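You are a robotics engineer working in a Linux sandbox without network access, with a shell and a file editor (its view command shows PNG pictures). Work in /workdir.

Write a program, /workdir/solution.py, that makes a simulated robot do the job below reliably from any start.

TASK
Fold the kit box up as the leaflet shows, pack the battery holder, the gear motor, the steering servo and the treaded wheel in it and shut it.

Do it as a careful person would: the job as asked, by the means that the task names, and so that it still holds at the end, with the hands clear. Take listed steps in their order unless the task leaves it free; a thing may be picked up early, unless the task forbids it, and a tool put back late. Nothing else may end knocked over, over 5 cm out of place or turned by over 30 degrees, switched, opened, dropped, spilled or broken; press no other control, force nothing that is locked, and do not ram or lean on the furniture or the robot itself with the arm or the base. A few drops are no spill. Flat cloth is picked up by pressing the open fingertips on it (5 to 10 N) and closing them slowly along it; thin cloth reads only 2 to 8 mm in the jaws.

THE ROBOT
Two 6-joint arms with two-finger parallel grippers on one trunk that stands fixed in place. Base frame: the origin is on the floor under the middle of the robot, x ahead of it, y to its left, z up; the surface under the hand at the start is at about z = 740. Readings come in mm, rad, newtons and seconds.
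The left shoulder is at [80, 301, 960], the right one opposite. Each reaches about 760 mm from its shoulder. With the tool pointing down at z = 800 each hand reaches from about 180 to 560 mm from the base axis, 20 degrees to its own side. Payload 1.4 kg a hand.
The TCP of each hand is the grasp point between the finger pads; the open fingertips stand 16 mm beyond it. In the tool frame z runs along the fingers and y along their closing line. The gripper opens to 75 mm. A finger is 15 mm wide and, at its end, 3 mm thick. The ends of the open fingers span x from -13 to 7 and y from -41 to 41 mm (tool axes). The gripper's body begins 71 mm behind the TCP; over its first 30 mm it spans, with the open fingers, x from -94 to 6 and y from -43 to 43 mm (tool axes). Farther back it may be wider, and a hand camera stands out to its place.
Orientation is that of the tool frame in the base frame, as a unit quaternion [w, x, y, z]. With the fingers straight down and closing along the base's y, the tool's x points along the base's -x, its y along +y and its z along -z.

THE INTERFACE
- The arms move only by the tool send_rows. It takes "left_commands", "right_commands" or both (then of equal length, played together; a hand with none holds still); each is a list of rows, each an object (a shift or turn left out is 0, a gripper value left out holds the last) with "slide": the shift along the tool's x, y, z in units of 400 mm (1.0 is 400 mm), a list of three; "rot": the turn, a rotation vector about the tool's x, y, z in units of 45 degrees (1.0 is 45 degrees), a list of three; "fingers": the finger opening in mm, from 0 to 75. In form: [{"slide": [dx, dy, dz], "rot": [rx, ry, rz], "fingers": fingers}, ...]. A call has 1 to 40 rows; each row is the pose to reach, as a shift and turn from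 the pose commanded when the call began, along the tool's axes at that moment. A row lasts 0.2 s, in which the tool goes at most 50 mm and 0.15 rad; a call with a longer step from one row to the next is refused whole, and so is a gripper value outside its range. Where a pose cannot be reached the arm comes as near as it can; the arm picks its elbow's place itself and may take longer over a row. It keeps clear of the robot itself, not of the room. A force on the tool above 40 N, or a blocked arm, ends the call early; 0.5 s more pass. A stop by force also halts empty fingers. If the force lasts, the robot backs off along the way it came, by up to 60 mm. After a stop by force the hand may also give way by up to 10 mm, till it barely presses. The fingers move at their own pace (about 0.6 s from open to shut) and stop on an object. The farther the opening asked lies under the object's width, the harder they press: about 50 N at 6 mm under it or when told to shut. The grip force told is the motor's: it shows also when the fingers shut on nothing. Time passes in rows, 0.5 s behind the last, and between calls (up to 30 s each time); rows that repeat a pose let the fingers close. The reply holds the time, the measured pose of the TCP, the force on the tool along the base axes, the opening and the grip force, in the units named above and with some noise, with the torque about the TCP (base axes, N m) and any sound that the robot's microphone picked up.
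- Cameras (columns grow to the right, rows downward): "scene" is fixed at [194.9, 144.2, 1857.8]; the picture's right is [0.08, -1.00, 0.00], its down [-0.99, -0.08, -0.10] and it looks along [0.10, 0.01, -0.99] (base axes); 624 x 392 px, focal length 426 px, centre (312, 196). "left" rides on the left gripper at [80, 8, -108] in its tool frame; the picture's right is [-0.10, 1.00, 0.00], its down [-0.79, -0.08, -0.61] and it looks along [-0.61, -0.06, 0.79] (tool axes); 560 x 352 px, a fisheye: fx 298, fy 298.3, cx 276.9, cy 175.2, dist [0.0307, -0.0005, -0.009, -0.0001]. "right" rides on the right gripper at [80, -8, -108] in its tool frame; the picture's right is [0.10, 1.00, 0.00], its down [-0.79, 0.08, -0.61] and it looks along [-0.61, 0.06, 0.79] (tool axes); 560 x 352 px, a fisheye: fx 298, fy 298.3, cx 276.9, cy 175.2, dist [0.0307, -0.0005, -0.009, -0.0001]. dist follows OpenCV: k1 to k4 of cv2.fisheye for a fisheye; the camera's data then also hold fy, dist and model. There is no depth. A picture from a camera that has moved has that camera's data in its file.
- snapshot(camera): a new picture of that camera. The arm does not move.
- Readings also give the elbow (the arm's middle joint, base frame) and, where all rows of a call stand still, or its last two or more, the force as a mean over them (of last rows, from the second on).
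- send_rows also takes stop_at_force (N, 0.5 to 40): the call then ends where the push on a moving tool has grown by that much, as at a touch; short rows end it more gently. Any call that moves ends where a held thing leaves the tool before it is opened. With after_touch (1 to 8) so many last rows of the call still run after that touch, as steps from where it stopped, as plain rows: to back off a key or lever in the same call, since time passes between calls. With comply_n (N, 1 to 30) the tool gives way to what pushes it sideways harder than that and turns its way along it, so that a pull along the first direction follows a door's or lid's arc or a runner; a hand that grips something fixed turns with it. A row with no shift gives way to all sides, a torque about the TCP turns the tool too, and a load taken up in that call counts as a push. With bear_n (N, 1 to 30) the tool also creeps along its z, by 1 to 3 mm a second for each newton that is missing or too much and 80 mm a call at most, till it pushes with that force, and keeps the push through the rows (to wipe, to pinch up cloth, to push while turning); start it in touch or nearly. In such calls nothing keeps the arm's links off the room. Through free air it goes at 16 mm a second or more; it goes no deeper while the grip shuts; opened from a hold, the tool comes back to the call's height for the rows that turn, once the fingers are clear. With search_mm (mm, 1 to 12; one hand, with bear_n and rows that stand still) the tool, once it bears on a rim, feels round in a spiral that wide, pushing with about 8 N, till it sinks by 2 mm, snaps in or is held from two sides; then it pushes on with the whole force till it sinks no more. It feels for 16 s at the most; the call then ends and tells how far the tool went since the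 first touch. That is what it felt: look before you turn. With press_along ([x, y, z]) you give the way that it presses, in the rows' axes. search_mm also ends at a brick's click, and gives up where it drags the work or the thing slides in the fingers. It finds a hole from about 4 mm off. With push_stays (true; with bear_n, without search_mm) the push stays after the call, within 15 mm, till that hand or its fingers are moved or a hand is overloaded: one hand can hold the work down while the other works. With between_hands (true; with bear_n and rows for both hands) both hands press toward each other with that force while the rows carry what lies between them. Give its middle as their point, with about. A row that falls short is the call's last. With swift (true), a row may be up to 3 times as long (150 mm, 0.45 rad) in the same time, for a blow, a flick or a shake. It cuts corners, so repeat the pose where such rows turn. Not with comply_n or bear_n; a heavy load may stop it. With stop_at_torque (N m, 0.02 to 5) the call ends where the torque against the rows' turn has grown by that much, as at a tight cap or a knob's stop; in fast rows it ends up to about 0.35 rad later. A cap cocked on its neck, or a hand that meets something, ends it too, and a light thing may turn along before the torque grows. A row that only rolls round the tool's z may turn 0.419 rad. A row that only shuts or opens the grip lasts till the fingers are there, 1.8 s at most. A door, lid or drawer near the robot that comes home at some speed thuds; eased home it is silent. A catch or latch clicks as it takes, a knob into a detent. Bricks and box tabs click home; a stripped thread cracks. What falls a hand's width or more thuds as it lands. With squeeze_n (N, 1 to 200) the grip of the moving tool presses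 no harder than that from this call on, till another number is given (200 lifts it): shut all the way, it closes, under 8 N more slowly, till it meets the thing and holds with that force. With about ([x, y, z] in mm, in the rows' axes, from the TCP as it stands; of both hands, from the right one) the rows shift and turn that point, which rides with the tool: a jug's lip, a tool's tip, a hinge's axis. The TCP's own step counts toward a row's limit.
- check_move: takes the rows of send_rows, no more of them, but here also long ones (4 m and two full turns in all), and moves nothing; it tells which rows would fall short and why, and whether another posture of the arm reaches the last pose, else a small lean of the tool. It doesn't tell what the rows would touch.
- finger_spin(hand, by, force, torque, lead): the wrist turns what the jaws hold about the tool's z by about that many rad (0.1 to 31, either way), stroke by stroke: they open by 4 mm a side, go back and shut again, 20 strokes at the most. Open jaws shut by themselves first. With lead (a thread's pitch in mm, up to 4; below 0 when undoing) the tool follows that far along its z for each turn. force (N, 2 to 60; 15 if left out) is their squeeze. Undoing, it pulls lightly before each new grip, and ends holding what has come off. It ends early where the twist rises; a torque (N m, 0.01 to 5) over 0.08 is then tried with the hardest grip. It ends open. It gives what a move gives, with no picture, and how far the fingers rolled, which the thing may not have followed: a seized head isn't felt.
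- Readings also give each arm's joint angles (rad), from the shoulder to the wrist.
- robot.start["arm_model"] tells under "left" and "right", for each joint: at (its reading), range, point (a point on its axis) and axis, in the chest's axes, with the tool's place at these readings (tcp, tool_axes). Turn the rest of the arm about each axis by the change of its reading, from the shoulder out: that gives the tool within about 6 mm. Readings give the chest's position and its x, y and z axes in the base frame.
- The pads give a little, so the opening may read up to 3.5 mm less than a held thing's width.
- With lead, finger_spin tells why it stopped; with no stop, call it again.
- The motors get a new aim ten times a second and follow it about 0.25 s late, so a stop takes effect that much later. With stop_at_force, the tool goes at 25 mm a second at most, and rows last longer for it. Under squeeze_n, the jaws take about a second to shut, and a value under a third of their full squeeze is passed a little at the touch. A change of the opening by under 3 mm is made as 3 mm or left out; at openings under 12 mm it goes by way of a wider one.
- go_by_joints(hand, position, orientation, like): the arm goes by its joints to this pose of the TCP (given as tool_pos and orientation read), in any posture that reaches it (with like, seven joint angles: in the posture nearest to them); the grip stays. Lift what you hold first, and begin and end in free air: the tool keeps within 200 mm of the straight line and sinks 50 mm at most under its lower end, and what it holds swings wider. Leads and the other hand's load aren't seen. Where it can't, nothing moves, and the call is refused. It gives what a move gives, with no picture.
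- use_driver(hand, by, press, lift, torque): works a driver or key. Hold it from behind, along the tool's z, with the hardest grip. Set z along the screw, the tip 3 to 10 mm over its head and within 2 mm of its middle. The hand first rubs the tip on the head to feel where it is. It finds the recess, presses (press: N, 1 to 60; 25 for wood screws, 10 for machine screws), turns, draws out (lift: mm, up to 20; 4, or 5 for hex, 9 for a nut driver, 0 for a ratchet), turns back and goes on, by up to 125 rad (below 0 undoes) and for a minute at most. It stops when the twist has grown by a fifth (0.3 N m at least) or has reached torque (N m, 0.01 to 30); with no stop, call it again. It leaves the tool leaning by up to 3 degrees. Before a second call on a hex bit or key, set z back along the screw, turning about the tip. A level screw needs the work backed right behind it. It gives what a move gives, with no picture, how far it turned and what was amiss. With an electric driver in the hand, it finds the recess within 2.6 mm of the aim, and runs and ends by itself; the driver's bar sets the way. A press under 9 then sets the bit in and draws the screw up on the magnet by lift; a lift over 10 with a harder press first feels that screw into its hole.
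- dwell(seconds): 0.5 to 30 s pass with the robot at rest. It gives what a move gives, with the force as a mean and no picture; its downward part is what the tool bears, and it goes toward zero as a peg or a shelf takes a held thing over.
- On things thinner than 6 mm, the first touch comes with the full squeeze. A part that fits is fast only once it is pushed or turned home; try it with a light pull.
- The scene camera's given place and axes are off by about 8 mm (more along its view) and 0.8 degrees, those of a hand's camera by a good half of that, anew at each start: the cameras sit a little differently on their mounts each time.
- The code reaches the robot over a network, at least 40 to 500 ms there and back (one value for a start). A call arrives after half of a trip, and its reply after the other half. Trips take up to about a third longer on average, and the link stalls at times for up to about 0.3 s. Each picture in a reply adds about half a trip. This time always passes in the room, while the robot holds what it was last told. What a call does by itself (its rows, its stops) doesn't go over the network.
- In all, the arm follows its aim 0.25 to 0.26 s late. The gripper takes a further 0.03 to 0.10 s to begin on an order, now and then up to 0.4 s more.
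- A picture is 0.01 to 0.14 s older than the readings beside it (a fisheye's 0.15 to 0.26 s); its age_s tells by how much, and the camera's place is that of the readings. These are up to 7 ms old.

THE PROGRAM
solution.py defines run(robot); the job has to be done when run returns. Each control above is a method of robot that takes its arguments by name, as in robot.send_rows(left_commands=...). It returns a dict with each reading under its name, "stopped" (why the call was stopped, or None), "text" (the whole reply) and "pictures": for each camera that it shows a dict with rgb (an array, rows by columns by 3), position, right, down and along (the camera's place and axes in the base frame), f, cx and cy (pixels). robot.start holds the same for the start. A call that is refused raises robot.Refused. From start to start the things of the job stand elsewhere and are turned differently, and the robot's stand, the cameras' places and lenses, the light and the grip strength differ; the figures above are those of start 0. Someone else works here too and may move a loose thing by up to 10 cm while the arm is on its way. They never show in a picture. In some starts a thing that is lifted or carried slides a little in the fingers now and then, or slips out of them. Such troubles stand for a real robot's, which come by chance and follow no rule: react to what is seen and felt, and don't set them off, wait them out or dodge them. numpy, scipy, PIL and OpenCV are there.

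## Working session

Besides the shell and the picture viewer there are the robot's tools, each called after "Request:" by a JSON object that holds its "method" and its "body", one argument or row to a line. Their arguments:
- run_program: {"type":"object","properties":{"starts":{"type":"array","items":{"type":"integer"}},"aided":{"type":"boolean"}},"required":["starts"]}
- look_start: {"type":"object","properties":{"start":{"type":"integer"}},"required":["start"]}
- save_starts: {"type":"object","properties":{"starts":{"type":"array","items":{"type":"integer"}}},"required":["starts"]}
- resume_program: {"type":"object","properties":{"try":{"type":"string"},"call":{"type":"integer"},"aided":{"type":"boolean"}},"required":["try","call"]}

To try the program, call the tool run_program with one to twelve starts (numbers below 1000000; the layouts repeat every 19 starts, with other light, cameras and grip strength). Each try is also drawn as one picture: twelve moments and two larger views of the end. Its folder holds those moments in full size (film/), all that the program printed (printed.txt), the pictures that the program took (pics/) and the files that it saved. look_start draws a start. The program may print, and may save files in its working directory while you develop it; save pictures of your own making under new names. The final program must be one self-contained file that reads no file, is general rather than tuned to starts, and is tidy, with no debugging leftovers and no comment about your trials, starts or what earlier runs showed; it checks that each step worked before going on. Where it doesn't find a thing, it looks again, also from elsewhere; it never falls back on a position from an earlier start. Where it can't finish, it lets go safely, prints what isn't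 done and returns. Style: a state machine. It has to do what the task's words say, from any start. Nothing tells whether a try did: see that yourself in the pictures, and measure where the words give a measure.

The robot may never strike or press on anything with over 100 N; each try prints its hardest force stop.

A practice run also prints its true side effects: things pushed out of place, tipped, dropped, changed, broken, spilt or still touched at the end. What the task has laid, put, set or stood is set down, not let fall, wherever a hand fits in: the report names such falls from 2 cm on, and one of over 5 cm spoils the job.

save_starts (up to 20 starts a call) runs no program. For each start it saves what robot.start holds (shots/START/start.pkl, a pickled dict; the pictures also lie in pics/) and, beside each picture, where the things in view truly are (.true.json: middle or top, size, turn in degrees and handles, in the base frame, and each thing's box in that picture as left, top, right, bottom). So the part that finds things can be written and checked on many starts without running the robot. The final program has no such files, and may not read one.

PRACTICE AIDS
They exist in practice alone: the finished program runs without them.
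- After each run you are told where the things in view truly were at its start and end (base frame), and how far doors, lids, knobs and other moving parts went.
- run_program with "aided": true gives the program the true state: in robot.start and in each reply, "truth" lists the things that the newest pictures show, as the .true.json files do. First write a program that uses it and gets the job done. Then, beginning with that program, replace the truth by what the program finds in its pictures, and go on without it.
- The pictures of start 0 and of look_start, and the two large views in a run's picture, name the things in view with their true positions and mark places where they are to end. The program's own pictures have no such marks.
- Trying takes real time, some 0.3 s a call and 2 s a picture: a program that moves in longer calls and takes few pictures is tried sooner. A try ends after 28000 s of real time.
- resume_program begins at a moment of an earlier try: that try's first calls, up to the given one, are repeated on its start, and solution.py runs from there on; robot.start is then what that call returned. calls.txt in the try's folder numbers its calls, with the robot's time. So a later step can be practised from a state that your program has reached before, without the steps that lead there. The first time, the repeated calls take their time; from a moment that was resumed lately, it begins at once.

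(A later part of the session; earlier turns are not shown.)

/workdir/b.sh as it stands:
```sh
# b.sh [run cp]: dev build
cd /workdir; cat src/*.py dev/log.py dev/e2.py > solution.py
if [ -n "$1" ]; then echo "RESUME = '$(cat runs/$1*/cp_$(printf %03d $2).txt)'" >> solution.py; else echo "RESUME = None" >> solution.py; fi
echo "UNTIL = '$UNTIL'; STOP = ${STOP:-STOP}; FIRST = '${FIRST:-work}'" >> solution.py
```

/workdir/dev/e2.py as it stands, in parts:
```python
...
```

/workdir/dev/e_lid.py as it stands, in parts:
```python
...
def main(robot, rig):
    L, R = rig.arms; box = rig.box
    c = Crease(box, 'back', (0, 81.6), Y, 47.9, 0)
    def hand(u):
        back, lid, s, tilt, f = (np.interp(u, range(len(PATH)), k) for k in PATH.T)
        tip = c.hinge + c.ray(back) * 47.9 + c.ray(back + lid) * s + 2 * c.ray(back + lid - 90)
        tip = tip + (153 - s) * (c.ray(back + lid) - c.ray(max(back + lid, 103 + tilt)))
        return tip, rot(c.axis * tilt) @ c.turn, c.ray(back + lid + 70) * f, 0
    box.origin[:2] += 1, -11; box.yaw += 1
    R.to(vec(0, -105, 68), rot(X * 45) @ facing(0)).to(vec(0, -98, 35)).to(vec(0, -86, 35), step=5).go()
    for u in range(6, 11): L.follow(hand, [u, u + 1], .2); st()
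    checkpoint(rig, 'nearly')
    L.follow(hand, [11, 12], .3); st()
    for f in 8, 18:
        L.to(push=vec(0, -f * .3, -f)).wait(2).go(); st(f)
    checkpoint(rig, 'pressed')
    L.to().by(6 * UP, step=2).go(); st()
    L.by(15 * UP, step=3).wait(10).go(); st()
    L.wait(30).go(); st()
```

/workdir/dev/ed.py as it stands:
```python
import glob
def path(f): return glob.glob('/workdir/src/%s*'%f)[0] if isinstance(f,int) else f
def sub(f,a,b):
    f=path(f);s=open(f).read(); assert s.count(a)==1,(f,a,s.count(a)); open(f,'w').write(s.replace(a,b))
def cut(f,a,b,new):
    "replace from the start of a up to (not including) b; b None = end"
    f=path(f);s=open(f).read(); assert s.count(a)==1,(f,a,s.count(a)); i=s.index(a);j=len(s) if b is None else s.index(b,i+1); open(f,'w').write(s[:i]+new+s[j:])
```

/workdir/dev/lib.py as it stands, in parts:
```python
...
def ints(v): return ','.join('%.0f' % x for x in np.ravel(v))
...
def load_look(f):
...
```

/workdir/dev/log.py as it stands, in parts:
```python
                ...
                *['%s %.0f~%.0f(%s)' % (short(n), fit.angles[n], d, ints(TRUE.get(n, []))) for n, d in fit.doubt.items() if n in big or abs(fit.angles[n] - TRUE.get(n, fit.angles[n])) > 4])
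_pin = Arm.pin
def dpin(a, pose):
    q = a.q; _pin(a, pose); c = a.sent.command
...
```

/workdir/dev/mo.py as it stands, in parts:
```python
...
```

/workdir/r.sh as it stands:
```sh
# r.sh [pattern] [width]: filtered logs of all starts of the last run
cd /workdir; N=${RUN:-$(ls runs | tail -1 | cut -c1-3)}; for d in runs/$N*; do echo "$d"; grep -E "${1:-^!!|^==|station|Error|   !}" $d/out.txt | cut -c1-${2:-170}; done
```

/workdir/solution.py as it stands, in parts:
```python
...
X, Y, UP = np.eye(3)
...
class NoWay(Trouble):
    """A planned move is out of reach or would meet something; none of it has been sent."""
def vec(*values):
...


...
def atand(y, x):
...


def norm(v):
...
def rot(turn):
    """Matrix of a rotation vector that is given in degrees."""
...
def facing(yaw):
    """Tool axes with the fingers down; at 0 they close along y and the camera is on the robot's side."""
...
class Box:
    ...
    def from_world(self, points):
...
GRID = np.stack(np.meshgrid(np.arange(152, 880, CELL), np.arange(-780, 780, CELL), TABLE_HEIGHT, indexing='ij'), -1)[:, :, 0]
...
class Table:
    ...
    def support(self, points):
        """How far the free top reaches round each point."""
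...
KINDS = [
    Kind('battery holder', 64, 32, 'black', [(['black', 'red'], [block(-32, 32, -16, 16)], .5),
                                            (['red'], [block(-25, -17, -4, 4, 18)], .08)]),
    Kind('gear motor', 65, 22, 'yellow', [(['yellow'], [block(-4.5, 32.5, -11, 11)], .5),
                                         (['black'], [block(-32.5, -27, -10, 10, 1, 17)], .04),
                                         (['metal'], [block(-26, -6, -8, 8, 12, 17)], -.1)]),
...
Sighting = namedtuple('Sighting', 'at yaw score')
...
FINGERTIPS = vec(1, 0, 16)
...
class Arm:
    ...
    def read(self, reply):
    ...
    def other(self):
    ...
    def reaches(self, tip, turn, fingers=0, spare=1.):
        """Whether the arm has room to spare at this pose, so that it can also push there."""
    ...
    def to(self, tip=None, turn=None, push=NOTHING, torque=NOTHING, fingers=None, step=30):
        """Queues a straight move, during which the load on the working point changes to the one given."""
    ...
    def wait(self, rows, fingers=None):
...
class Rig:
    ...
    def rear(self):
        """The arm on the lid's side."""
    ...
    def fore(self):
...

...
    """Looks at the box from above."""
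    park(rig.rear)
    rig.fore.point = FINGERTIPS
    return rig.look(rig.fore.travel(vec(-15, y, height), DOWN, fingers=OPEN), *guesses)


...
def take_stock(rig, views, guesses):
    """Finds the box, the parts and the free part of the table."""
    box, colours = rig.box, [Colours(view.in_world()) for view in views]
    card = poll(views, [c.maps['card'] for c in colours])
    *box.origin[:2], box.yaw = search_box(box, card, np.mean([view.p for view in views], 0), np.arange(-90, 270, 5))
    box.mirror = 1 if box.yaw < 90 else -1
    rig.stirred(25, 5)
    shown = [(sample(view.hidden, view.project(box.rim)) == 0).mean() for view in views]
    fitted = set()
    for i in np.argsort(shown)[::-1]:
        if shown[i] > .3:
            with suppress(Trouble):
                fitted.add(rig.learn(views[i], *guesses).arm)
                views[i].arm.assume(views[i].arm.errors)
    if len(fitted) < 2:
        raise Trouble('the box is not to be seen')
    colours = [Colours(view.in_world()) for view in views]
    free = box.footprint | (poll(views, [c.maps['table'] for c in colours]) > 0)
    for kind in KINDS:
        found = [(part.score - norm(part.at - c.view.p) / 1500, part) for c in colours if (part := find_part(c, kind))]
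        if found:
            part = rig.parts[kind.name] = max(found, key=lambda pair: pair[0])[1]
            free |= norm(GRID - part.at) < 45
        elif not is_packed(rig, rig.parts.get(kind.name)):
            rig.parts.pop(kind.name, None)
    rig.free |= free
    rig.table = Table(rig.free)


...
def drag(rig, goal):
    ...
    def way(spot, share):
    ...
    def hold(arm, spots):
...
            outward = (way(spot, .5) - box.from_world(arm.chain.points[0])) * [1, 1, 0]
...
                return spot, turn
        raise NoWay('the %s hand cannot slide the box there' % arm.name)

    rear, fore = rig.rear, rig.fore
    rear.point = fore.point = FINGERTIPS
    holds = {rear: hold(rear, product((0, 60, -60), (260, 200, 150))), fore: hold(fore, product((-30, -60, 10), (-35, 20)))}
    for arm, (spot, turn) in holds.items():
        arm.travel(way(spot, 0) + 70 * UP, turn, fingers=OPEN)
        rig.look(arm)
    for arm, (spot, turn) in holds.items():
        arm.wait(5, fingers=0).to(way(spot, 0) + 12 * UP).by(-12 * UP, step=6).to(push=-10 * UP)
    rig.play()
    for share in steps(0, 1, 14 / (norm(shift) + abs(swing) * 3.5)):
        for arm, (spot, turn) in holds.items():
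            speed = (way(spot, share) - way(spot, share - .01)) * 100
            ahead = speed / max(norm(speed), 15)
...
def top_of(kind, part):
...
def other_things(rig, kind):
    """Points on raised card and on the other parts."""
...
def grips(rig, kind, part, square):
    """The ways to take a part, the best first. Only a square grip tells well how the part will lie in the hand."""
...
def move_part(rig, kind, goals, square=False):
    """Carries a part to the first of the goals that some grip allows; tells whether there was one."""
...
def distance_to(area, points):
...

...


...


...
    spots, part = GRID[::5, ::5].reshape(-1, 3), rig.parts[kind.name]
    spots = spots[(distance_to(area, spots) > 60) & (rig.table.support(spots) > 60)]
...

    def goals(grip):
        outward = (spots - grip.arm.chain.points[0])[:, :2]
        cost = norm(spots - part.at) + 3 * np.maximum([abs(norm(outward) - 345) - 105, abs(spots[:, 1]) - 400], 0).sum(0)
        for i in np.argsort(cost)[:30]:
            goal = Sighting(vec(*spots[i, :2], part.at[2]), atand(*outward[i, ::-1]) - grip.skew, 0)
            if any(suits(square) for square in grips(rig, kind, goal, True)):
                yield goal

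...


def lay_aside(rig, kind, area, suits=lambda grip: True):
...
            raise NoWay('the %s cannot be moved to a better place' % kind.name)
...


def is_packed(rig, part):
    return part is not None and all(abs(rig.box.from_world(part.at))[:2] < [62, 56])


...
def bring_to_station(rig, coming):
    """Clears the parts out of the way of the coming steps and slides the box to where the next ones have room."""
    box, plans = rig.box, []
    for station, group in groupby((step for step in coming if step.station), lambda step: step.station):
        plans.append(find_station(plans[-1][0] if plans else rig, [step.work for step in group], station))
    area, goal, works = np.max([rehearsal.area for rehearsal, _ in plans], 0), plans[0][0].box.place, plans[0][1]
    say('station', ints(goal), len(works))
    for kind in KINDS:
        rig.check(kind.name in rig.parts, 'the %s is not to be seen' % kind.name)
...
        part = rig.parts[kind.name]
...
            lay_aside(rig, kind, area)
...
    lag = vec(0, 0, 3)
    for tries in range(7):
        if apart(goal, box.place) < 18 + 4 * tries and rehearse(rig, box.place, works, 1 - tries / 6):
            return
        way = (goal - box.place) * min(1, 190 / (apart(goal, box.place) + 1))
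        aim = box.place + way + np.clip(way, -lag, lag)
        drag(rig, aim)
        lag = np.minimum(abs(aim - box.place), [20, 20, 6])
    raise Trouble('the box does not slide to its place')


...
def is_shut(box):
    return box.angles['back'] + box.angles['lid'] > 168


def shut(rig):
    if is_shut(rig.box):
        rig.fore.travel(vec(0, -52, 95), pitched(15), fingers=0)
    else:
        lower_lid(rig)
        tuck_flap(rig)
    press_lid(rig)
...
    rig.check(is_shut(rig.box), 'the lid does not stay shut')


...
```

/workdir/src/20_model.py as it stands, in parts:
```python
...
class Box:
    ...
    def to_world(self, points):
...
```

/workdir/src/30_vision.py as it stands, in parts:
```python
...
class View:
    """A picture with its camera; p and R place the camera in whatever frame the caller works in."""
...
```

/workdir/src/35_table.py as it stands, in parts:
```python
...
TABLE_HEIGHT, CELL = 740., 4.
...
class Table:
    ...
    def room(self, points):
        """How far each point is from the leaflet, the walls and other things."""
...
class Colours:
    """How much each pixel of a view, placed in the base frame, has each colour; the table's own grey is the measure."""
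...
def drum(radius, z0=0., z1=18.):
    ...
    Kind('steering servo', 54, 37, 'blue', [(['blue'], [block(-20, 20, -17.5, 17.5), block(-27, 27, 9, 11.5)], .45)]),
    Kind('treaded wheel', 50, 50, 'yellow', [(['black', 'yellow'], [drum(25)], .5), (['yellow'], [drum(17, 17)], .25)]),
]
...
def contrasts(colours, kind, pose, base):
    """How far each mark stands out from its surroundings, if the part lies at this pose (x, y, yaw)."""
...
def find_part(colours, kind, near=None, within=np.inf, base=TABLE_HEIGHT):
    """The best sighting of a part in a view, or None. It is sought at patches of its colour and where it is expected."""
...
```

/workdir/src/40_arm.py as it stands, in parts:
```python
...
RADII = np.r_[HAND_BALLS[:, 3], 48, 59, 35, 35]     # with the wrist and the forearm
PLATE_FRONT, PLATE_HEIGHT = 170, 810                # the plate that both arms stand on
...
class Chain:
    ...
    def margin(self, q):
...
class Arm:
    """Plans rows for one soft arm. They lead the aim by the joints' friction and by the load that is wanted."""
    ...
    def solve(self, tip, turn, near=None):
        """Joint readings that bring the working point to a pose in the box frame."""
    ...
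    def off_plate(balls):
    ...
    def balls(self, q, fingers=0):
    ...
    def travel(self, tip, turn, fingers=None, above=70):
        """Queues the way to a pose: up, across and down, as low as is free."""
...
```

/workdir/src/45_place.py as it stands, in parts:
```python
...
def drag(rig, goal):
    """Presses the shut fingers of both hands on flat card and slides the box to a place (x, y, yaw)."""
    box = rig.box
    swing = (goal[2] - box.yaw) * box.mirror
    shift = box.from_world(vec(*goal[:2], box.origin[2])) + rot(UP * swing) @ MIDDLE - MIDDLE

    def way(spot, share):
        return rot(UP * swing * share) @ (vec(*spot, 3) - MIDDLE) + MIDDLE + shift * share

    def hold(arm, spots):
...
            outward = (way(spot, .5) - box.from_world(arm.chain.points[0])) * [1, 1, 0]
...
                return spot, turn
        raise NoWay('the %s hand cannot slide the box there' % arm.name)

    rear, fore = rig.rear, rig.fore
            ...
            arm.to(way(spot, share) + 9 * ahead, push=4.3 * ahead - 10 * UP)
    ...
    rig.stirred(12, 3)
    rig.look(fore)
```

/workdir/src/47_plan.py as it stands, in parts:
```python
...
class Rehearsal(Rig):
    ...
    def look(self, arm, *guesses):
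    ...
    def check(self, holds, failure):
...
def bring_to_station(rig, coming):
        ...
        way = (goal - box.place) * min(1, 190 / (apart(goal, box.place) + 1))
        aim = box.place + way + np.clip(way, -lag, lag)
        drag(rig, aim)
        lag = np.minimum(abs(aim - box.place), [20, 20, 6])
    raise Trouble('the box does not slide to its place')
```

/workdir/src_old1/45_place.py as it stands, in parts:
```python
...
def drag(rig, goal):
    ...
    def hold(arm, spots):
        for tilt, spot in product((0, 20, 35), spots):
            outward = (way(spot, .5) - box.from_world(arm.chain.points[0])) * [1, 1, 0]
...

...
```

View /workdir/view/b.png

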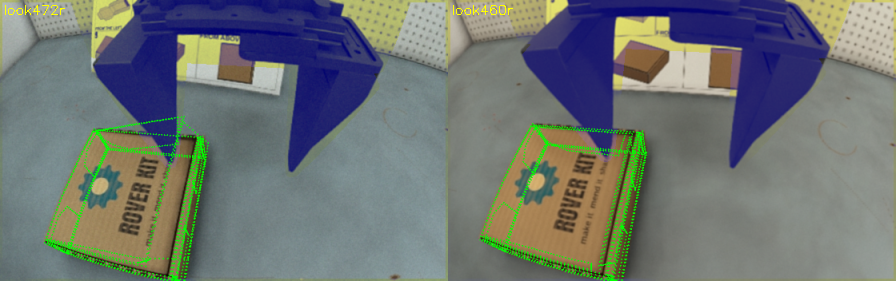

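```bash
cd /workdir && python3 - <<'E'
exec(open('/workdir/dev/ed.py').read())
sub(44,"def inspect(rig, y, *guesses):","def inspect(rig, y, *guesses, height=150):")
sub(44,"vec(-15, y, 150)","vec(-15, y, height)")
sub(70,"inspect(rig, -130, {'back': 84, 'lid': 67, 'flap': 55}, {'back': 60, 'lid': 50, 'flap': 55})","inspect(rig, -70, {'back': 84, 'lid': 67, 'flap': 55}, {'back': 60, 'lid': 50, 'flap': 55}, height=190)")
sub(70,"box.angles['lid'] > 174","box.angles['lid'] > 168")
cut(45,"        for tilt, spot in product((0, 20, 35), spots):","        raise NoWay('the %s hand cannot slide",'''        for yaw, tilt, spot in product((0, -60 if arm is rear else 60), (0, 20, 35), spots):
            outward = (way(spot, .5) - box.from_world(arm.chain.points[0])) * [1, 1, 0]
            turn = rot(np.cross(outward, UP) / norm(outward) * tilt) @ facing(yaw)
            if all(arm.reaches(way(spot, share) + UP * z, turn) for share, z in product((0, .5, 1.1), (-15, 75))):
                return spot, turn
''')
sub(45,'''    rear, fore = rig.rear, rig.fore
''','''    rear, fore = rig.rear, rig.fore
    rear.point = fore.point = FINGERTIPS
''')
sub(45,'''    for arm, (spot, turn) in holds.items():
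        arm.to(way(spot, 0) + 12 * UP, fingers=0).by''','''    for arm, (spot, turn) in holds.items():
        arm.wait(5, fingers=0).to(way(spot, 0) + 12 * UP).by''')
cut(46,"def lay_aside(","def is_packed",'''def from_shoulder(rig, part):
    """The level line to a part from the nearer shoulder."""
    return min(((part.at - arm.chain.points[0]) * [1, 1, 0] for arm in rig.arms), key=norm)


def loose_parts(rig, but=None):
    """The kinds and places of the parts on the table, the farthest first."""
    parts = [(kind, rig.parts[kind.name]) for kind in KINDS if kind is not but and kind.name in rig.parts]
    return sorted((pair for pair in parts if not is_packed(rig, pair[1])), key=lambda pair: -norm(from_shoulder(rig, pair[1])))


def move_aside(rig, kind, area, suits=lambda grip: True):
    """Moves a part to the nearest free spot within easy reach that lies outside an area of the table, if it can."""
    spots, part = GRID[::5, ::5].reshape(-1, 3), rig.parts[kind.name]
    spots = spots[(distance_to(area, spots) > 60) & (rig.table.support(spots) > 60)]
    # A far part is taken with a leaning hand, which needs room in front of it.
    lanes = [other.at - line * share for _, other in loose_parts(rig, kind)
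             if norm(line := from_shoulder(rig, other)) > 500 for share in (.1, .2, .3)]
    spots = spots[norm((spots[:, None] - np.vstack([other_things(rig, kind), *lanes]))[..., :2]).min(1) > 65]

    def goals(grip):
        outward = (spots - grip.arm.chain.points[0])[:, :2]
        cost = norm(spots - part.at) + 3 * np.maximum([abs(norm(outward) - 345) - 105, abs(spots[:, 1]) - 400], 0).sum(0)
        for i in np.argsort(cost)[:30]:
            goal = Sighting(vec(*spots[i, :2], part.at[2]), atand(*outward[i, ::-1]) - grip.skew, 0)
            if any(suits(square) for square in grips(rig, kind, goal, True)):
                yield goal

    return move_part(rig, kind, goals)


def lay_aside(rig, kind, area, suits=lambda grip: True):
    """Moves a part aside, if need be after its neighbours."""
    at = rig.parts[kind.name].at
    neighbours = sorted((norm(part.at - at), other) for other, part in loose_parts(rig, kind) if norm(part.at - at) < 230)
    while not move_aside(rig, kind, area, suits):
        if not neighbours:
            raise NoWay('the %s cannot be moved to a better place' % kind.name)
        move_aside(rig, neighbours.pop(0)[1], area | (norm(GRID - at) < 180))


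''')
cut(47,"        part = rig.parts[kind.name]\n","    lag = vec",'''    for kind, _ in loose_parts(rig):
        part = rig.parts[kind.name]
        if distance_to(area, top_of(kind, part)).min() < 8:
            lay_aside(rig, kind, area)
        elif not any(grips(rig, kind, part, True)):
            move_aside(rig, kind, area)
''')
E
UNTIL=fold_sides STOP=4 sh b.sh; python3 -m pyflakes solution.py 2>&1 | head -3
```

```text
python3.13: No module named pyflakes
```

Request:
{"method": "run_program", "body": {
  "starts": [20,34],
  "aided": true
}}

```text
start 20: the program ran to its end; ended at 278 s after 122 calls; force stops 0; side effects: none; picture: runs/103_start20/film.png
truly, at the start (base frame, mm): kit box middle [306.0, -58.0, 741.0], turned 33.0 degrees; battery holder middle [518.0, -86.0, 749.0], turned -89.0 degrees; kit box inside top [305.0, -56.0, 743.0], turned 33.0 degrees; gear motor middle [324.0, 287.0, 749.0], turned 41.0 degrees; steering servo middle [413.0, 170.0, 749.0], turned 109.0 degrees; treaded wheel middle [225.0, -349.0, 749.0], turned 178.0 degrees; kit box right back ear middle [340.0, 91.0, 741.0], turned to 0.0 degrees (shut 90.0, open 0.0); kit box right lid wing middle [275.0, 172.0, 741.0], turned to 0.0 degrees (shut 90.0, open 0.0); kit box back wall middle [248.0, 30.0, 741.0], turned to -0.0 degrees (shut 90.0, open 0.0); kit box lid middle [192.0, 114.0, 741.0], turned to -0.0 degrees (shut 90.0, open 0.0); kit box left front ear middle [273.0, -208.0, 741.0], turned to -0.0 degrees (shut 90.0, open 0.0); kit box front wall middle [364.0, -146.0, 741.0], turned to -0.0 degrees (shut 90.0, open 0.0); kit box right side middle [398.0, 3.0, 741.0], turned to 0.0 degrees (shut 90.0, open 0.0); kit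 box left side middle [214.0, -119.0, 741.0], turned to 0.0 degrees (shut 90.0, open 0.0); kit box wall top middle [379.0, -169.0, 741.0], turned to -0.0 degrees (shut 90.0, open 0.0); kit box inner wall middle [394.0, -191.0, 741.0], turned to -0.0 degrees (shut 90.0, open 0.0)
truly, at the end (base frame, mm): kit box middle [306.0, -58.0, 741.0], turned 33.0 degrees; battery holder middle [486.0, -396.0, 749.0], turned 167.0 degrees; kit box inside top [305.0, -56.0, 743.0], turned 33.0 degrees; gear motor middle [324.0, 287.0, 749.0], turned 41.0 degrees; steering servo middle [352.0, 383.0, 749.0], turned -164.0 degrees; treaded wheel middle [257.0, -401.0, 749.0], turned -170.0 degrees; kit box left front ear middle [273.0, -208.0, 741.0], turned to -0.0 degrees (shut 90.0, open 0.0); kit box right lid wing middle [275.0, 172.0, 741.0], turned to 0.0 degrees (shut 90.0, open 0.0); kit box lid flap middle [140.0, 194.0, 741.0], turned to 0.0 degrees (shut 90.0, open 0.0); kit box inner wall middle [394.0, -191.0, 741.0], turned to -0.0 degrees (shut 90.0, open 0.0); kit box wall top middle [379.0, -169.0, 741.0], turned to -0.0 degrees (shut 90.0, open 0.0); kit box left side middle [214.0, -119.0, 741.0], turned to 0.0 degrees (shut 90.0, open 0.0); kit box front wall middle [364.0, -146.0, 741.0], turned to -0.0 degrees (shut 90.0, open 0.0); kit box lid middle [192.0, 114.0, 741.0], turned to -0.0 degrees (shut 90.0, open 0.0); kit box right back ear middle [340.0, 91.0, 741.0], turned to 0.0 degrees (shut 90.0, open 0.0); kit box back wall middle [248.0, 30.0, 741.0], turned to -0.0 degrees (shut 90.0, open 0.0)
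truly, parts that move: kit box right back ear turns from 90 (shut) to 0 (open) degrees: 0 at the start, 0 to 0 on the way, 0 at the end; kit box right lid wing turns from 90 (shut) to 0 (open) degrees: 0 at the start, 0 to 0 on the way, 0 at the end; kit box back wall turns from 90 (shut) to 0 (open) degrees: -0 at the start, -0 to -0 on the way, -0 at the end; kit box lid turns from 90 (shut) to 0 (open) degrees: -0 at the start, -0 to -0 on the way, -0 at the end; kit box left front ear turns from 90 (shut) to 0 (open) degrees: -0 at the start, -0 to -0 on the way, -0 at the end; kit box front wall turns from 90 (shut) to 0 (open) degrees: -0 at the start, -0 to -0 on the way, -0 at the end; kit box right side turns from 90 (shut) to 0 (open) degrees: 0 at the start, 0 to 0 on the way, 0 at the end; kit box left side turns from 90 (shut) to 0 (open) degrees: 0 at the start, 0 to 0 on the way, 0 at the end

start 34: the program ran to its end; ended at 245 s after 119 calls; force stops 0; side effects: none; picture: runs/103_start34/film.png
truly, at the start (base frame, mm): kit box middle [433.0, -92.0, 741.0], turned 1.0 degrees; battery holder middle [367.0, -353.0, 749.0], turned 80.0 degrees; kit box inside top [433.0, -90.0, 743.0], turned 1.0 degrees; gear motor middle [383.0, 347.0, 749.0], turned 145.0 degrees; steering servo middle [647.0, 94.0, 749.0], turned 30.0 degrees; treaded wheel middle [714.0, -365.0, 749.0], turned 68.0 degrees; kit box left back ear middle [321.0, 12.0, 741.0], turned to 0.0 degrees (shut 90.0, open 0.0); kit box left front ear middle [324.0, -201.0, 741.0], turned to -0.0 degrees (shut 90.0, open 0.0); kit box left lid wing middle [329.0, 116.0, 741.0], turned to 0.0 degrees (shut 90.0, open 0.0); kit box wall top middle [435.0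, -225.0, 741.0], turned to -0.0 degrees (shut 90.0, open 0.0); kit box inner wall middle [436.0, -252.0, 741.0], turned to 0.0 degrees (shut 90.0, open 0.0); kit box front wall middle [435.0, -197.0, 741.0], turned to -0.0 degrees (shut 90.0, open 0.0); kit box left side middle [322.0, -94.0, 741.0], turned to 0.0 degrees (shut 90.0, open 0.0); kit box back wall middle [431.0, 14.0, 741.0], turned to -0.0 degrees (shut 90.0, open 0.0); kit box lid middle [429.0, 115.0, 741.0], turned to 0.0 degrees (shut 90.0, open 0.0); kit box lid flap middle [428.0, 210.0, 741.0], turned to 0.0 degrees (shut 90.0, open 0.0)
truly, at the end (base frame, mm): kit box middle [433.0, -92.0, 741.0], turned 1.0 degrees; battery holder middle [367.0, -353.0, 749.0], turned 80.0 degrees; kit box inside top [433.0, -90.0, 743.0], turned 1.0 degrees; gear motor middle [383.0, 347.0, 749.0], turned 145.0 degrees; steering servo middle [612.0, 243.0, 749.0], turned -8.0 degrees; treaded wheel middle [714.0, -365.0, 749.0], turned 68.0 degrees; kit box right front ear middle [545.0, -197.0, 741.0], turned to -0.0 degrees (shut 90.0, open 0.0); kit box inner wall middle [436.0, -252.0, 741.0], turned to 0.0 degrees (shut 90.0, open 0.0); kit box wall top middle [435.0, -225.0, 741.0], turned to -0.0 degrees (shut 90.0, open 0.0); kit box front wall middle [435.0, -197.0, 741.0], turned to -0.0 degrees (shut 90.0, open 0.0); kit box right side middle [544.0, -90.0, 741.0], turned to 0.0 degrees (shut 90.0, open 0.0); kit box lid flap middle [428.0, 210.0, 741.0], turned to 0.0 degrees (shut 90.0, open 0.0); kit box left lid wing middle [329.0, 116.0, 741.0], turned to 0.0 degrees (shut 90.0, open 0.0); kit box lid middle [429.0, 115.0, 741.0], turned to 0.0 degrees (shut 90.0, open 0.0); kit box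 leaflet middle [853.0, -53.0, 873.0], turned -90.0 degrees; kit box left front ear middle [324.0, -201.0, 741.0], turned to -0.0 degrees (shut 90.0, open 0.0)
truly, parts that move: kit box left back ear turns from 90 (shut) to 0 (open) degrees: 0 at the start, 0 to 0 on the way, 0 at the end; kit box left front ear turns from 90 (shut) to 0 (open) degrees: -0 at the start, -0 to -0 on the way, -0 at the end; kit box left lid wing turns from 90 (shut) to 0 (open) degrees: 0 at the start, 0 to 0 on the way, 0 at the end; kit box wall top turns from 90 (shut) to 0 (open) degrees: -0 at the start, -0 to -0 on the way, -0 at the end; kit box inner wall turns from 90 (shut) to 0 (open) degrees: 0 at the start, 0 to 0 on the way, 0 at the end; kit box front wall turns from 90 (shut) to 0 (open) degrees: -0 at the start, -0 to -0 on the way, -0 at the end; kit box left side turns from 90 (shut) to 0 (open) degrees: 0 at the start, 0 to 0 on the way, 0 at the end; kit box back wall turns from 90 (shut) to 0 (open) degrees: -0 at the start, -0 to -0 on the way, -0 at the end
```

```bash
cd /workdir; sh r.sh "^!!|== |Error|^   ! " 190
```

```text
runs/103_start20
!! TROUBLE fold_sides the left hand cannot slide the box there ['bring_to_station', 'drag', 'hold'] 
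!! TROUBLE fold_sides the left hand cannot slide the box there ['bring_to_station', 'drag', 'hold'] 
!! TROUBLE fold_sides the left hand cannot slide the box there ['bring_to_station', 'drag', 'hold'] 
!! TROUBLE fold_sides the left hand cannot slide the box there ['bring_to_station', 'drag', 'hold'] 
runs/103_start34
!! TROUBLE fold_sides the treaded wheel is not where it was ['bring_to_station', 'move_aside', 'move_part', 'pick_up'] 
!! TROUBLE fold_sides the treaded wheel cannot be moved to a better place ['bring_to_station', 'lay_aside'] 
!! TROUBLE fold_sides the treaded wheel is not where it was ['bring_to_station', 'move_aside', 'move_part', 'pick_up'] 
!! TROUBLE fold_sides the treaded wheel is not where it was ['bring_to_station', 'move_aside', 'move_part', 'pick_up'] 
```

```bash
cd /workdir && export OMP_NUM_THREADS=1 OPENBLAS_NUM_THREADS=1 && cat > dev/t37.py <<'E'
exec(open('/workdir/dev/lib.py').read())
rig=load_look('runs/102_start20/L058.pkl')[0];a=rig.rear;a.point=FINGERTIPS
for spot,yaw in product(((0,150),(60,150),(60,200),(60,260)),(0,-60)):
    o=[]
    for z in -12,78:
        try:
            q=a.solve(vec(*spot,z),facing(yaw));o.append('m%.2f e%.2f plate%.0f room%.0f'%(a.chain.margin(q),q[2],a.off_plate(a.balls(q)),a.room(q,0)))
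        except NoWay as e: o.append(str(e)[:20])
    print(spot,yaw,ints(rig.box.to_world(vec(*spot,0))),o)
E
python3 dev/t37.py; grep station runs/103_start20/out.txt | head -1; grep -E "^!!" -B2 runs/103_start34/out.txt | head -3 | cut -c1-120;  grep "   part" runs/103_start34/out.txt | head -5; python3 dev/mo.py b 1 .7 1 $(ls runs/103_start34/pics/*right.png | tail -2 | head -1)
```

```text
(0, 150) 0 224,65,740 ['m0.69 e2.27 plate5 room322', 'm0.69 e2.17 plate48 room362']
(0, 150) -60 224,65,740 ['m0.95 e2.11 plate7 room320', 'm0.74 e2.01 plate48 room360']
(60, 150) 0 274,98,740 ['m0.87 e2.19 plate17 room277', 'm0.76 e2.09 plate97 room317']
(60, 150) -60 274,98,740 ['m1.01 e2.05 plate14 room273', 'm0.72 e1.95 plate98 room314']
(60, 200) 0 246,140,740 ['m0.66 e2.39 plate6 room311', 'm0.77 e2.29 plate70 room351']
(60, 200) -60 246,140,740 ['m0.78 e2.27 plate7 room306', 'm0.78 e2.17 plate70 room347']
(60, 260) 0 213,190,740 ['m0.44 e2.62 plate6 room322', 'm0.57 e2.49 plate37 room322']
(60, 260) -60 213,190,740 ['m0.54 e2.52 plate7 room349', 'm0.65 e2.40 plate37 room351']
station 374,-170,3 4
station 386,-170,3 4
#19 r still_there 232,-273,84 e-1,3,2 r0,0,0 F4,0,-1 o75 
!! TROUBLE fold_sides the treaded wheel is not where it was ['bring_to_station', 'move_aside', 'move_part', 'pick_up'] 
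   part steering servo 650,87 moved 3,2,0 13 69 left (0, 45)
   part steering servo 547,237 moved -5,-3,0 3 67 left (0, 22)
   part steering servo 546,237 moved -1,0,0 3 68 left (0, 22)
```

View /workdir/view/b.png

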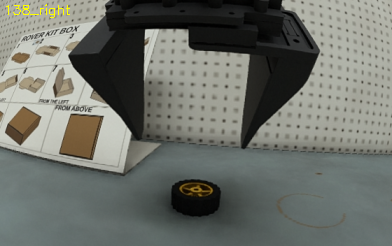

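```bash
cd /workdir && export OMP_NUM_THREADS=1 OPENBLAS_NUM_THREADS=1 && python3 - <<'E'
exec(open('/workdir/dev/ed.py').read())
sub(45,"for yaw, tilt, spot in product((0, -60 if arm is rear else 60), (0, 20, 35), spots):","for tilt, spot in product((0, 20, -15, 35), spots):")
sub(45,"@ facing(yaw)","@ facing(0)")
sub(45,"(-15, 75)","(-10, 75)")
sub(35,"[drum(17, 17)], .25)","[drum(17, 17)], .08)")
E
cat > dev/t38.py <<'E'
# t38.py kind jsons: sightings and mark contrasts
exec(open('/workdir/dev/lib.py').read())
K=KINDS[int(sys.argv[1])]
for f in sys.argv[2:]:
    j=json.load(open(f));j['rgb']=cv2.imread(f[:-4]+'png')[...,::-1];c=Colours(View(j));p=find_part(c,K)
    if p: print(f.split('/')[-1][:5],ints(p.at[:2]),ints(contrasts(c,K,vec(*p.at[:2],p.yaw),740)*100),end=' | ')
E
python3 dev/t38.py 3 $(ls runs/103_start34/pics/*t.json | sed -n 3,30p); echo; python3 dev/t38.py 3 $(ls runs/101_start19/pics/*t.json | sed -n 3,10p) $(ls runs/102_start33/pics/*t.json | sed -n 3,10p)
```

```text
007_l 715,-355 58,65 | 017_r 683,-352 67,78 | 019_r 669,-355 63,82 | 022_r 669,-352 63,81 | 025_r 705,-357 65,70 | 036_l 382,330 63,47 | 046_r 682,-351 66,80 | 048_r 670,-355 62,76 | 068_l 743,-398 65,47 | 090_l 700,-342 58,75 | 092_l 711,-353 58,72 | 104_r 684,-354 64,77 | 106_r 670,-356 56,62 | 
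005_l 232,-205 76,78 | 008_l 234,-180 76,82 | 015_r 251,-212 81,75 | 023_r 249,-210 82,80 | 005_l 378,-510 66,65 | 007_l 480,262 50,42 | 015_r 348,-522 86,70 | 020_r 349,-478 78,89 | 
```

```bash
cd /workdir && export OMP_NUM_THREADS=1 OPENBLAS_NUM_THREADS=1 && sed -n '/    def project/,/    def outline/p' src/30_vision.py | head -32; python3 - <<'E'
exec(open('/workdir/dev/ed.py').read())
sub(35,"(['yellow'], [drum(17, 17)], .08)]","(['yellow'], [drum(17, 17)], .2),\n                                            (['black'], [drum(25)], .0)]")
E
python3 dev/t38.py 3 $(ls runs/103_start34/pics/*t.json | sed -n '3,14p;38,50p'); echo; python3 dev/t38.py 3 $(ls runs/102_start33/pics/*t.json | sed -n 3,10p) $(ls runs/102_start33/pics/*t.json | tail -8)
```

```text
    def project(self, points):
        ray = (points - self.p) @ self.R
        if self.k is None:
            return ray[..., :2] / np.maximum(ray[..., 2:], 1) * self.f + self.c
        r = norm(ray[..., :2]) + 1e-9
        t = np.minimum(np.arctan2(r, ray[..., 2]), 1.5)
        d = t * np.polyval([*self.k[::-1], 1], t * t)
        return ray[..., :2] * (d / r)[..., None] * self.f + self.c

    def hide(self, corners, margin=4):
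        """Marks the pixels that a convex body covers."""
        corners = np.array(corners, float)
        dense = np.vstack([(corners[:, None] * a + corners * (1 - a)).reshape(-1, 3) for a in (.25, .5)])
        dense = dense[(dense - self.p) @ self.R[:, 2] > 5]
        if len(dense) > 2:
            hull = cv2.convexHull(self.project(dense).round().astype('i4'))
            cv2.fillConvexPoly(self.hidden, hull, 1)
            cv2.polylines(self.hidden, [hull], True, 1, 2 * margin)

    @cached_property
    def solid(self):
        """0 in narrow dark gaps such as the floor's slots, 1 elsewhere."""
        red = cv2.GaussianBlur(self.rgb[..., 0].astype('f4'), (0, 0), .6) + 5
        return np.clip((red / cv2.morphologyEx(red, cv2.MORPH_CLOSE, np.ones((23, 23))) - .5) / .4, 0, 1)

    @cached_property
    def card(self):
        """How much each pixel looks like brown card rather than the grey table or the red floor, 0 to 1."""
        rgb = cv2.GaussianBlur(self.rgb.astype('f4'), (0, 0), .7)
        warmth = (rgb[..., 0] - rgb[..., 2]) / (rgb.sum(2) + 20)
        warmth *= ramp((rgb[..., 0] + 6) * (rgb[..., 2] + 6) / (rgb[..., 1] + 6) ** 2, 1.35, 1.15)
        seen = warmth[self.hidden == 0]
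007_l 714,-354 58,67,33 | 017_r 684,-352 67,76,39 | 019_r 669,-355 63,81,37 | 022_r 670,-353 63,80,35 | 025_r 704,-357 66,64,46 | 036_l 716,-359 56,56,33 | 133_r 671,-354 63,79,37 | 138_r 704,-361 67,64,48 | 140_l 734,-364 57,48,43 | 141_r 703,-361 65,63,46 | 
005_l 378,-510 66,65,43 | 007_l 480,261 50,42,8 | 015_r 348,-522 86,71,50 | 020_r 349,-478 78,89,42 | 469_r 373,-480 87,87,46 | 473_r 376,-481 83,89,45 | 482_r 330,-149 82,60,35 | 
```

```bash
cd /workdir && python3 - <<'E'
exec(open('/workdir/dev/ed.py').read())
sub(35,"(['black'], [drum(25)], .0)","(['black'], [drum(25)], .2)")
sub(35,"[drum(25)], .5)","[drum(25)], .4)")
sub('dev/log.py','_pin = Arm.pin\n','''_fp = find_part
def find_part(c, kind, near=None, within=np.inf, base=TABLE_HEIGHT):
    p = _fp(c, kind, near, within, base)
    if within == 160 and not p:
        v = c.view; pickle.dump(({k: x for k, x in v.__dict__.items() if k != 'arm'}, KINDS.index(kind), near, base), open('miss%03d.pk' % DEV['n'], 'wb'))
    return p
_pin = Arm.pin
''')
E
UNTIL=fold_sides STOP=3 sh b.sh
```

```text
(no output)
```

Request:
{"method": "run_program", "body": {
  "starts": [20,34],
  "aided": true
}}

```text
start 20: the program ran to its end; ended at 229 s after 112 calls; force stops 0; side effects: none; picture: runs/104_start20/film.png
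truly, at the start (base frame, mm): kit box middle [306.0, -58.0, 741.0], turned 33.0 degrees; battery holder middle [518.0, -86.0, 749.0], turned -89.0 degrees; kit box inside top [305.0, -56.0, 743.0], turned 33.0 degrees; gear motor middle [324.0, 287.0, 749.0], turned 41.0 degrees; steering servo middle [413.0, 170.0, 749.0], turned 109.0 degrees; treaded wheel middle [225.0, -349.0, 749.0], turned 178.0 degrees; kit box right back ear middle [340.0, 91.0, 741.0], turned to 0.0 degrees (shut 90.0, open 0.0); kit box right lid wing middle [275.0, 172.0, 741.0], turned to 0.0 degrees (shut 90.0, open 0.0); kit box back wall middle [248.0, 30.0, 741.0], turned to -0.0 degrees (shut 90.0, open 0.0); kit box lid middle [192.0, 114.0, 741.0], turned to -0.0 degrees (shut 90.0, open 0.0); kit box left front ear middle [273.0, -208.0, 741.0], turned to -0.0 degrees (shut 90.0, open 0.0); kit box front wall middle [364.0, -146.0, 741.0], turned to -0.0 degrees (shut 90.0, open 0.0); kit box right side middle [398.0, 3.0, 741.0], turned to 0.0 degrees (shut 90.0, open 0.0); kit box left side middle [214.0, -119.0, 741.0], turned to 0.0 degrees (shut 90.0, open 0.0); kit box wall top middle [379.0, -169.0, 741.0], turned to -0.0 degrees (shut 90.0, open 0.0); kit box inner wall middle [394.0, -191.0, 741.0], turned to -0.0 degrees (shut 90.0, open 0.0)
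truly, at the end (base frame, mm): kit box middle [306.0, -58.0, 741.0], turned 33.0 degrees; battery holder middle [493.0, -400.0, 749.0], turned -14.0 degrees; kit box inside top [305.0, -56.0, 743.0], turned 33.0 degrees; gear motor middle [324.0, 287.0, 749.0], turned 41.0 degrees; steering servo middle [354.0, 384.0, 749.0], turned -163.0 degrees; treaded wheel middle [256.0, -403.0, 749.0], turned 114.0 degrees; kit box left front ear middle [273.0, -208.0, 741.0], turned to -0.0 degrees (shut 90.0, open 0.0); kit box right lid wing middle [275.0, 172.0, 741.0], turned to 0.0 degrees (shut 90.0, open 0.0); kit box lid flap middle [140.0, 194.0, 741.0], turned to 0.0 degrees (shut 90.0, open 0.0); kit box inner wall middle [394.0, -191.0, 741.0], turned to -0.0 degrees (shut 90.0, open 0.0); kit box wall top middle [379.0, -169.0, 741.0], turned to -0.0 degrees (shut 90.0, open 0.0); kit box left side middle [214.0, -119.0, 741.0], turned to 0.0 degrees (shut 90.0, open 0.0); kit box front wall middle [364.0, -146.0, 741.0], turned to -0.0 degrees (shut 90.0, open 0.0); kit box lid middle [192.0, 114.0, 741.0], turned to -0.0 degrees (shut 90.0, open 0.0); kit box right back ear middle [340.0, 91.0, 741.0], turned to 0.0 degrees (shut 90.0, open 0.0); kit box back wall middle [248.0, 30.0, 741.0], turned to -0.0 degrees (shut 90.0, open 0.0)
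truly, parts that move: kit box right back ear turns from 90 (shut) to 0 (open) degrees: 0 at the start, 0 to 0 on the way, 0 at the end; kit box right lid wing turns from 90 (shut) to 0 (open) degrees: 0 at the start, 0 to 0 on the way, 0 at the end; kit box back wall turns from 90 (shut) to 0 (open) degrees: -0 at the start, -0 to -0 on the way, -0 at the end; kit box lid turns from 90 (shut) to 0 (open) degrees: -0 at the start, -0 to -0 on the way, -0 at the end; kit box left front ear turns from 90 (shut) to 0 (open) degrees: -0 at the start, -0 to -0 on the way, -0 at the end; kit box front wall turns from 90 (shut) to 0 (open) degrees: -0 at the start, -0 to -0 on the way, -0 at the end; kit box right side turns from 90 (shut) to 0 (open) degrees: 0 at the start, 0 to 0 on the way, 0 at the end; kit box left side turns from 90 (shut) to 0 (open) degrees: 0 at the start, 0 to 0 on the way, 0 at the end

start 34: the program ran to its end; ended at 159 s after 86 calls; force stops 0; side effects: none; picture: runs/104_start34/film.png
truly, at the start (base frame, mm): kit box middle [433.0, -92.0, 741.0], turned 1.0 degrees; battery holder middle [367.0, -353.0, 749.0], turned 80.0 degrees; kit box inside top [433.0, -90.0, 743.0], turned 1.0 degrees; gear motor middle [383.0, 347.0, 749.0], turned 145.0 degrees; steering servo middle [647.0, 94.0, 749.0], turned 30.0 degrees; treaded wheel middle [714.0, -365.0, 749.0], turned 68.0 degrees; kit box left back ear middle [321.0, 12.0, 741.0], turned to 0.0 degrees (shut 90.0, open 0.0); kit box left front ear middle [324.0, -201.0, 741.0], turned to -0.0 degrees (shut 90.0, open 0.0); kit box left lid wing middle [329.0, 116.0, 741.0], turned to 0.0 degrees (shut 90.0, open 0.0); kit box wall top middle [435.0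, -225.0, 741.0], turned to -0.0 degrees (shut 90.0, open 0.0); kit box inner wall middle [436.0, -252.0, 741.0], turned to 0.0 degrees (shut 90.0, open 0.0); kit box front wall middle [435.0, -197.0, 741.0], turned to -0.0 degrees (shut 90.0, open 0.0); kit box left side middle [322.0, -94.0, 741.0], turned to 0.0 degrees (shut 90.0, open 0.0); kit box back wall middle [431.0, 14.0, 741.0], turned to -0.0 degrees (shut 90.0, open 0.0); kit box lid middle [429.0, 115.0, 741.0], turned to 0.0 degrees (shut 90.0, open 0.0); kit box lid flap middle [428.0, 210.0, 741.0], turned to 0.0 degrees (shut 90.0, open 0.0)
truly, at the end (base frame, mm): kit box middle [388.0, -176.0, 742.0], turned 3.0 degrees; battery holder middle [471.0, -420.0, 749.0], turned 163.0 degrees; kit box inside top [388.0, -174.0, 743.0], turned 3.0 degrees; gear motor middle [355.0, 381.0, 749.0], turned -165.0 degrees; steering servo middle [534.0, 285.0, 749.0], turned 3.0 degrees; treaded wheel middle [572.0, -339.0, 749.0], turned 64.0 degrees; kit box lid flap middle [374.0, 126.0, 742.0], turned to 0.0 degrees (shut 90.0, open 0.0); kit box lid middle [378.0, 31.0, 741.0], turned to 0.0 degrees (shut 90.0, open 0.0); kit box front wall middle [392.0, -281.0, 742.0], turned to 0.0 degrees (shut 90.0, open 0.0); kit box left side middle [277.0, -181.0, 742.0], turned to 0.0 degrees (shut 90.0, open 0.0); kit box wall top middle [394.0, -309.0, 742.0], turned to 0.0 degrees (shut 90.0, open 0.0); kit box left front ear middle [282.0, -288.0, 742.0], turned to 0.0 degrees (shut 90.0, open 0.0); kit box right lid wing middle [478.0, 38.0, 742.0], turned to 0.1 degrees (shut 90.0, open 0.0); kit box left lid wing middle [278.0, 29.0, 742.0], turned to 0.0 degrees (shut 90.0, open 0.0); kit box inner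 wall middle [395.0, -335.0, 742.0], turned to 0.0 degrees (shut 90.0, open 0.0); kit box back wall middle [383.0, -70.0, 742.0], turned to -0.0 degrees (shut 90.0, open 0.0)
truly, parts that move: kit box left back ear turns from 90 (shut) to 0 (open) degrees: 0 at the start, 0 to 0 on the way, 0 at the end; kit box left front ear turns from 90 (shut) to 0 (open) degrees: -0 at the start, -0 to -0 on the way, 0 at the end; kit box left lid wing turns from 90 (shut) to 0 (open) degrees: 0 at the start, 0 to 0 on the way, 0 at the end; kit box wall top turns from 90 (shut) to 0 (open) degrees: -0 at the start, -0 to -0 on the way, 0 at the end; kit box inner wall turns from 90 (shut) to 0 (open) degrees: 0 at the start, 0 to 0 on the way, 0 at the end; kit box front wall turns from 90 (shut) to 0 (open) degrees: -0 at the start, -0 to -0 on the way, 0 at the end; kit box left side turns from 90 (shut) to 0 (open) degrees: 0 at the start, 0 to 0 on the way, 0 at the end; kit box back wall turns from 90 (shut) to 0 (open) degrees: -0 at the start, -0 to -0 on the way, -0 at the end
```

```bash
cd /workdir; sh r.sh "^!!|== |Error|^   ! " 190; ls runs/104*/miss*
```

```text
runs/104_start20
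!! TROUBLE fold_sides the treaded wheel is not where it was ['bring_to_station', 'move_aside', 'move_part', 'pick_up'] 
!! TROUBLE fold_sides the left hand cannot slide the box there ['bring_to_station', 'drag', 'hold'] 
!! TROUBLE fold_sides the left hand cannot slide the box there ['bring_to_station', 'drag', 'hold'] 
runs/104_start34
== CP 86 fold_sides sag 0,1,-1,1,0,0 1,-1,-1,0,0,2
== UNTIL
runs/104_start20/miss048.pk
```

```bash
cd /workdir && export OMP_NUM_THREADS=1 OPENBLAS_NUM_THREADS=1 && cat > dev/t37.py <<'E'
exec(open('/workdir/dev/lib.py').read())
rig=load_look('runs/102_start20/L058.pkl')[0];a=rig.rear;a.point=FINGERTIPS;box=rig.box
for spot,tilt in product(((0,150),(60,150),(60,200),(100,200)),(0,-15)):
    o=[];outward=(vec(*spot,0)-box.from_world(a.chain.points[0]))*[1,1,0]
    turn = rot(np.cross(outward, UP) / norm(outward) * tilt) @ facing(0)
    for z in -7,78:
        try:
            q=a.solve(vec(*spot,z),turn);b=a.balls(q);g=norm(np.maximum([b[:, 0] - PLATE_FRONT, abs(b[:, 2] - PLATE_HEIGHT) - 20], 0).T) - RADII
            o.append('m%.2f plate%.0f ball%d'%(a.chain.margin(q),g.min(),g.argmin()))
        except NoWay as e: o.append(str(e)[:20])
    print(spot,tilt,o)
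E
python3 dev/t37.py; cat > dev/t39.py <<'E'
# t39.py miss.pk: why a close look failed
exec(open('/workdir/dev/lib.py').read())
d,k,near,base=pickle.load(open(sys.argv[1],'rb'));v=View.__new__(View);v.__dict__=d;K=KINDS[k];c=Colours(v)
K2=K._replace(marks=[(a,b,-9) for a,b,_ in K.marks]);p=_fp(c,K2,near,160,base)
print(ints(near),ints(p.at),ints(contrasts(c,K,vec(*p.at[:2],p.yaw),base)*100))
im=v.rgb[...,::-1].copy();im[v.hidden>0,0]=120
cv2.imwrite('view/b.png',cv2.resize(np.hstack([im,(np.dstack([c.maps['table'],c.maps[K.colour],c.maps['black']])*255).astype('u1')])[::-1,::-1],None,fx=.6,fy=.6))
E
python3 dev/t39.py runs/104_start20/miss048.pk
```

```text
(0, 150) 0 ['m0.69 plate10 ball8', 'm0.69 plate48 ball0']
(0, 150) -15 ['m0.66 plate7 ball8', 'm0.47 plate49 ball0']
(60, 150) 0 ['m0.87 plate21 ball8', 'm0.76 plate97 ball0']
(60, 150) -15 ['m0.72 plate41 ball8', 'm0.44 plate99 ball0']
(60, 200) 0 ['m0.66 plate11 ball8', 'm0.77 plate70 ball0']
(60, 200) -15 ['m0.83 plate22 ball8', 'm0.53 plate71 ball0']
(100, 200) 0 ['m0.75 plate25 ball8', 'm0.79 plate101 ball8']
(100, 200) -15 ['m0.79 plate52 ball8', 'm0.50 plate105 ball0']Traceback (most recent call last):
  File "/workdir/dev/t39.py", line 4, in <module>
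    K2=K._replace(marks=[(a,b,-9) for a,b,_ in K.marks]);p=_fp(c,K2,near,160,base)
                                                           ^^^
NameError: name '_fp' is not defined
```

View /workdir/view/b.png

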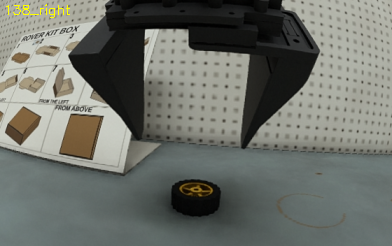

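```bash
cd /workdir && export OMP_NUM_THREADS=1 OPENBLAS_NUM_THREADS=1 && python3 - <<'E'
exec(open('/workdir/dev/ed.py').read())
sub(45,'''slides the box to a place (x, y, yaw)."""''','''slides the box toward a place (x, y, yaw).

    It goes only as far as the hands can in one stroke, and returns the place that it aimed at.
    """''')
sub(45,'''        raise NoWay('the %s hand cannot slide the box there' % arm.name)
''','')
sub(45,'''    for arm, (spot, turn) in holds.items():
        arm.travel(''','''    if not all(holds.values()):
        rig.check(norm(shift) + abs(swing) * 3.5 > 50, 'the hands cannot slide the box')
        return drag(rig, (box.place + goal) / 2)
    for arm, (spot, turn) in holds.items():
        arm.travel(''')
sub(45,'''    rig.look(fore)
''','''    rig.look(fore)
    return goal
''')
sub(47,'''        aim = box.place + way + np.clip(way, -lag, lag)
        drag(rig, aim)
''','''        aim = drag(rig, box.place + way + np.clip(way, -lag, lag))
''')
E
sed -i 's/_fp(/find_part(/' dev/t39.py; python3 dev/t39.py runs/104_start20/miss048.pk
```

```text
222,-348,740 222,-347,740 55,82,17
```

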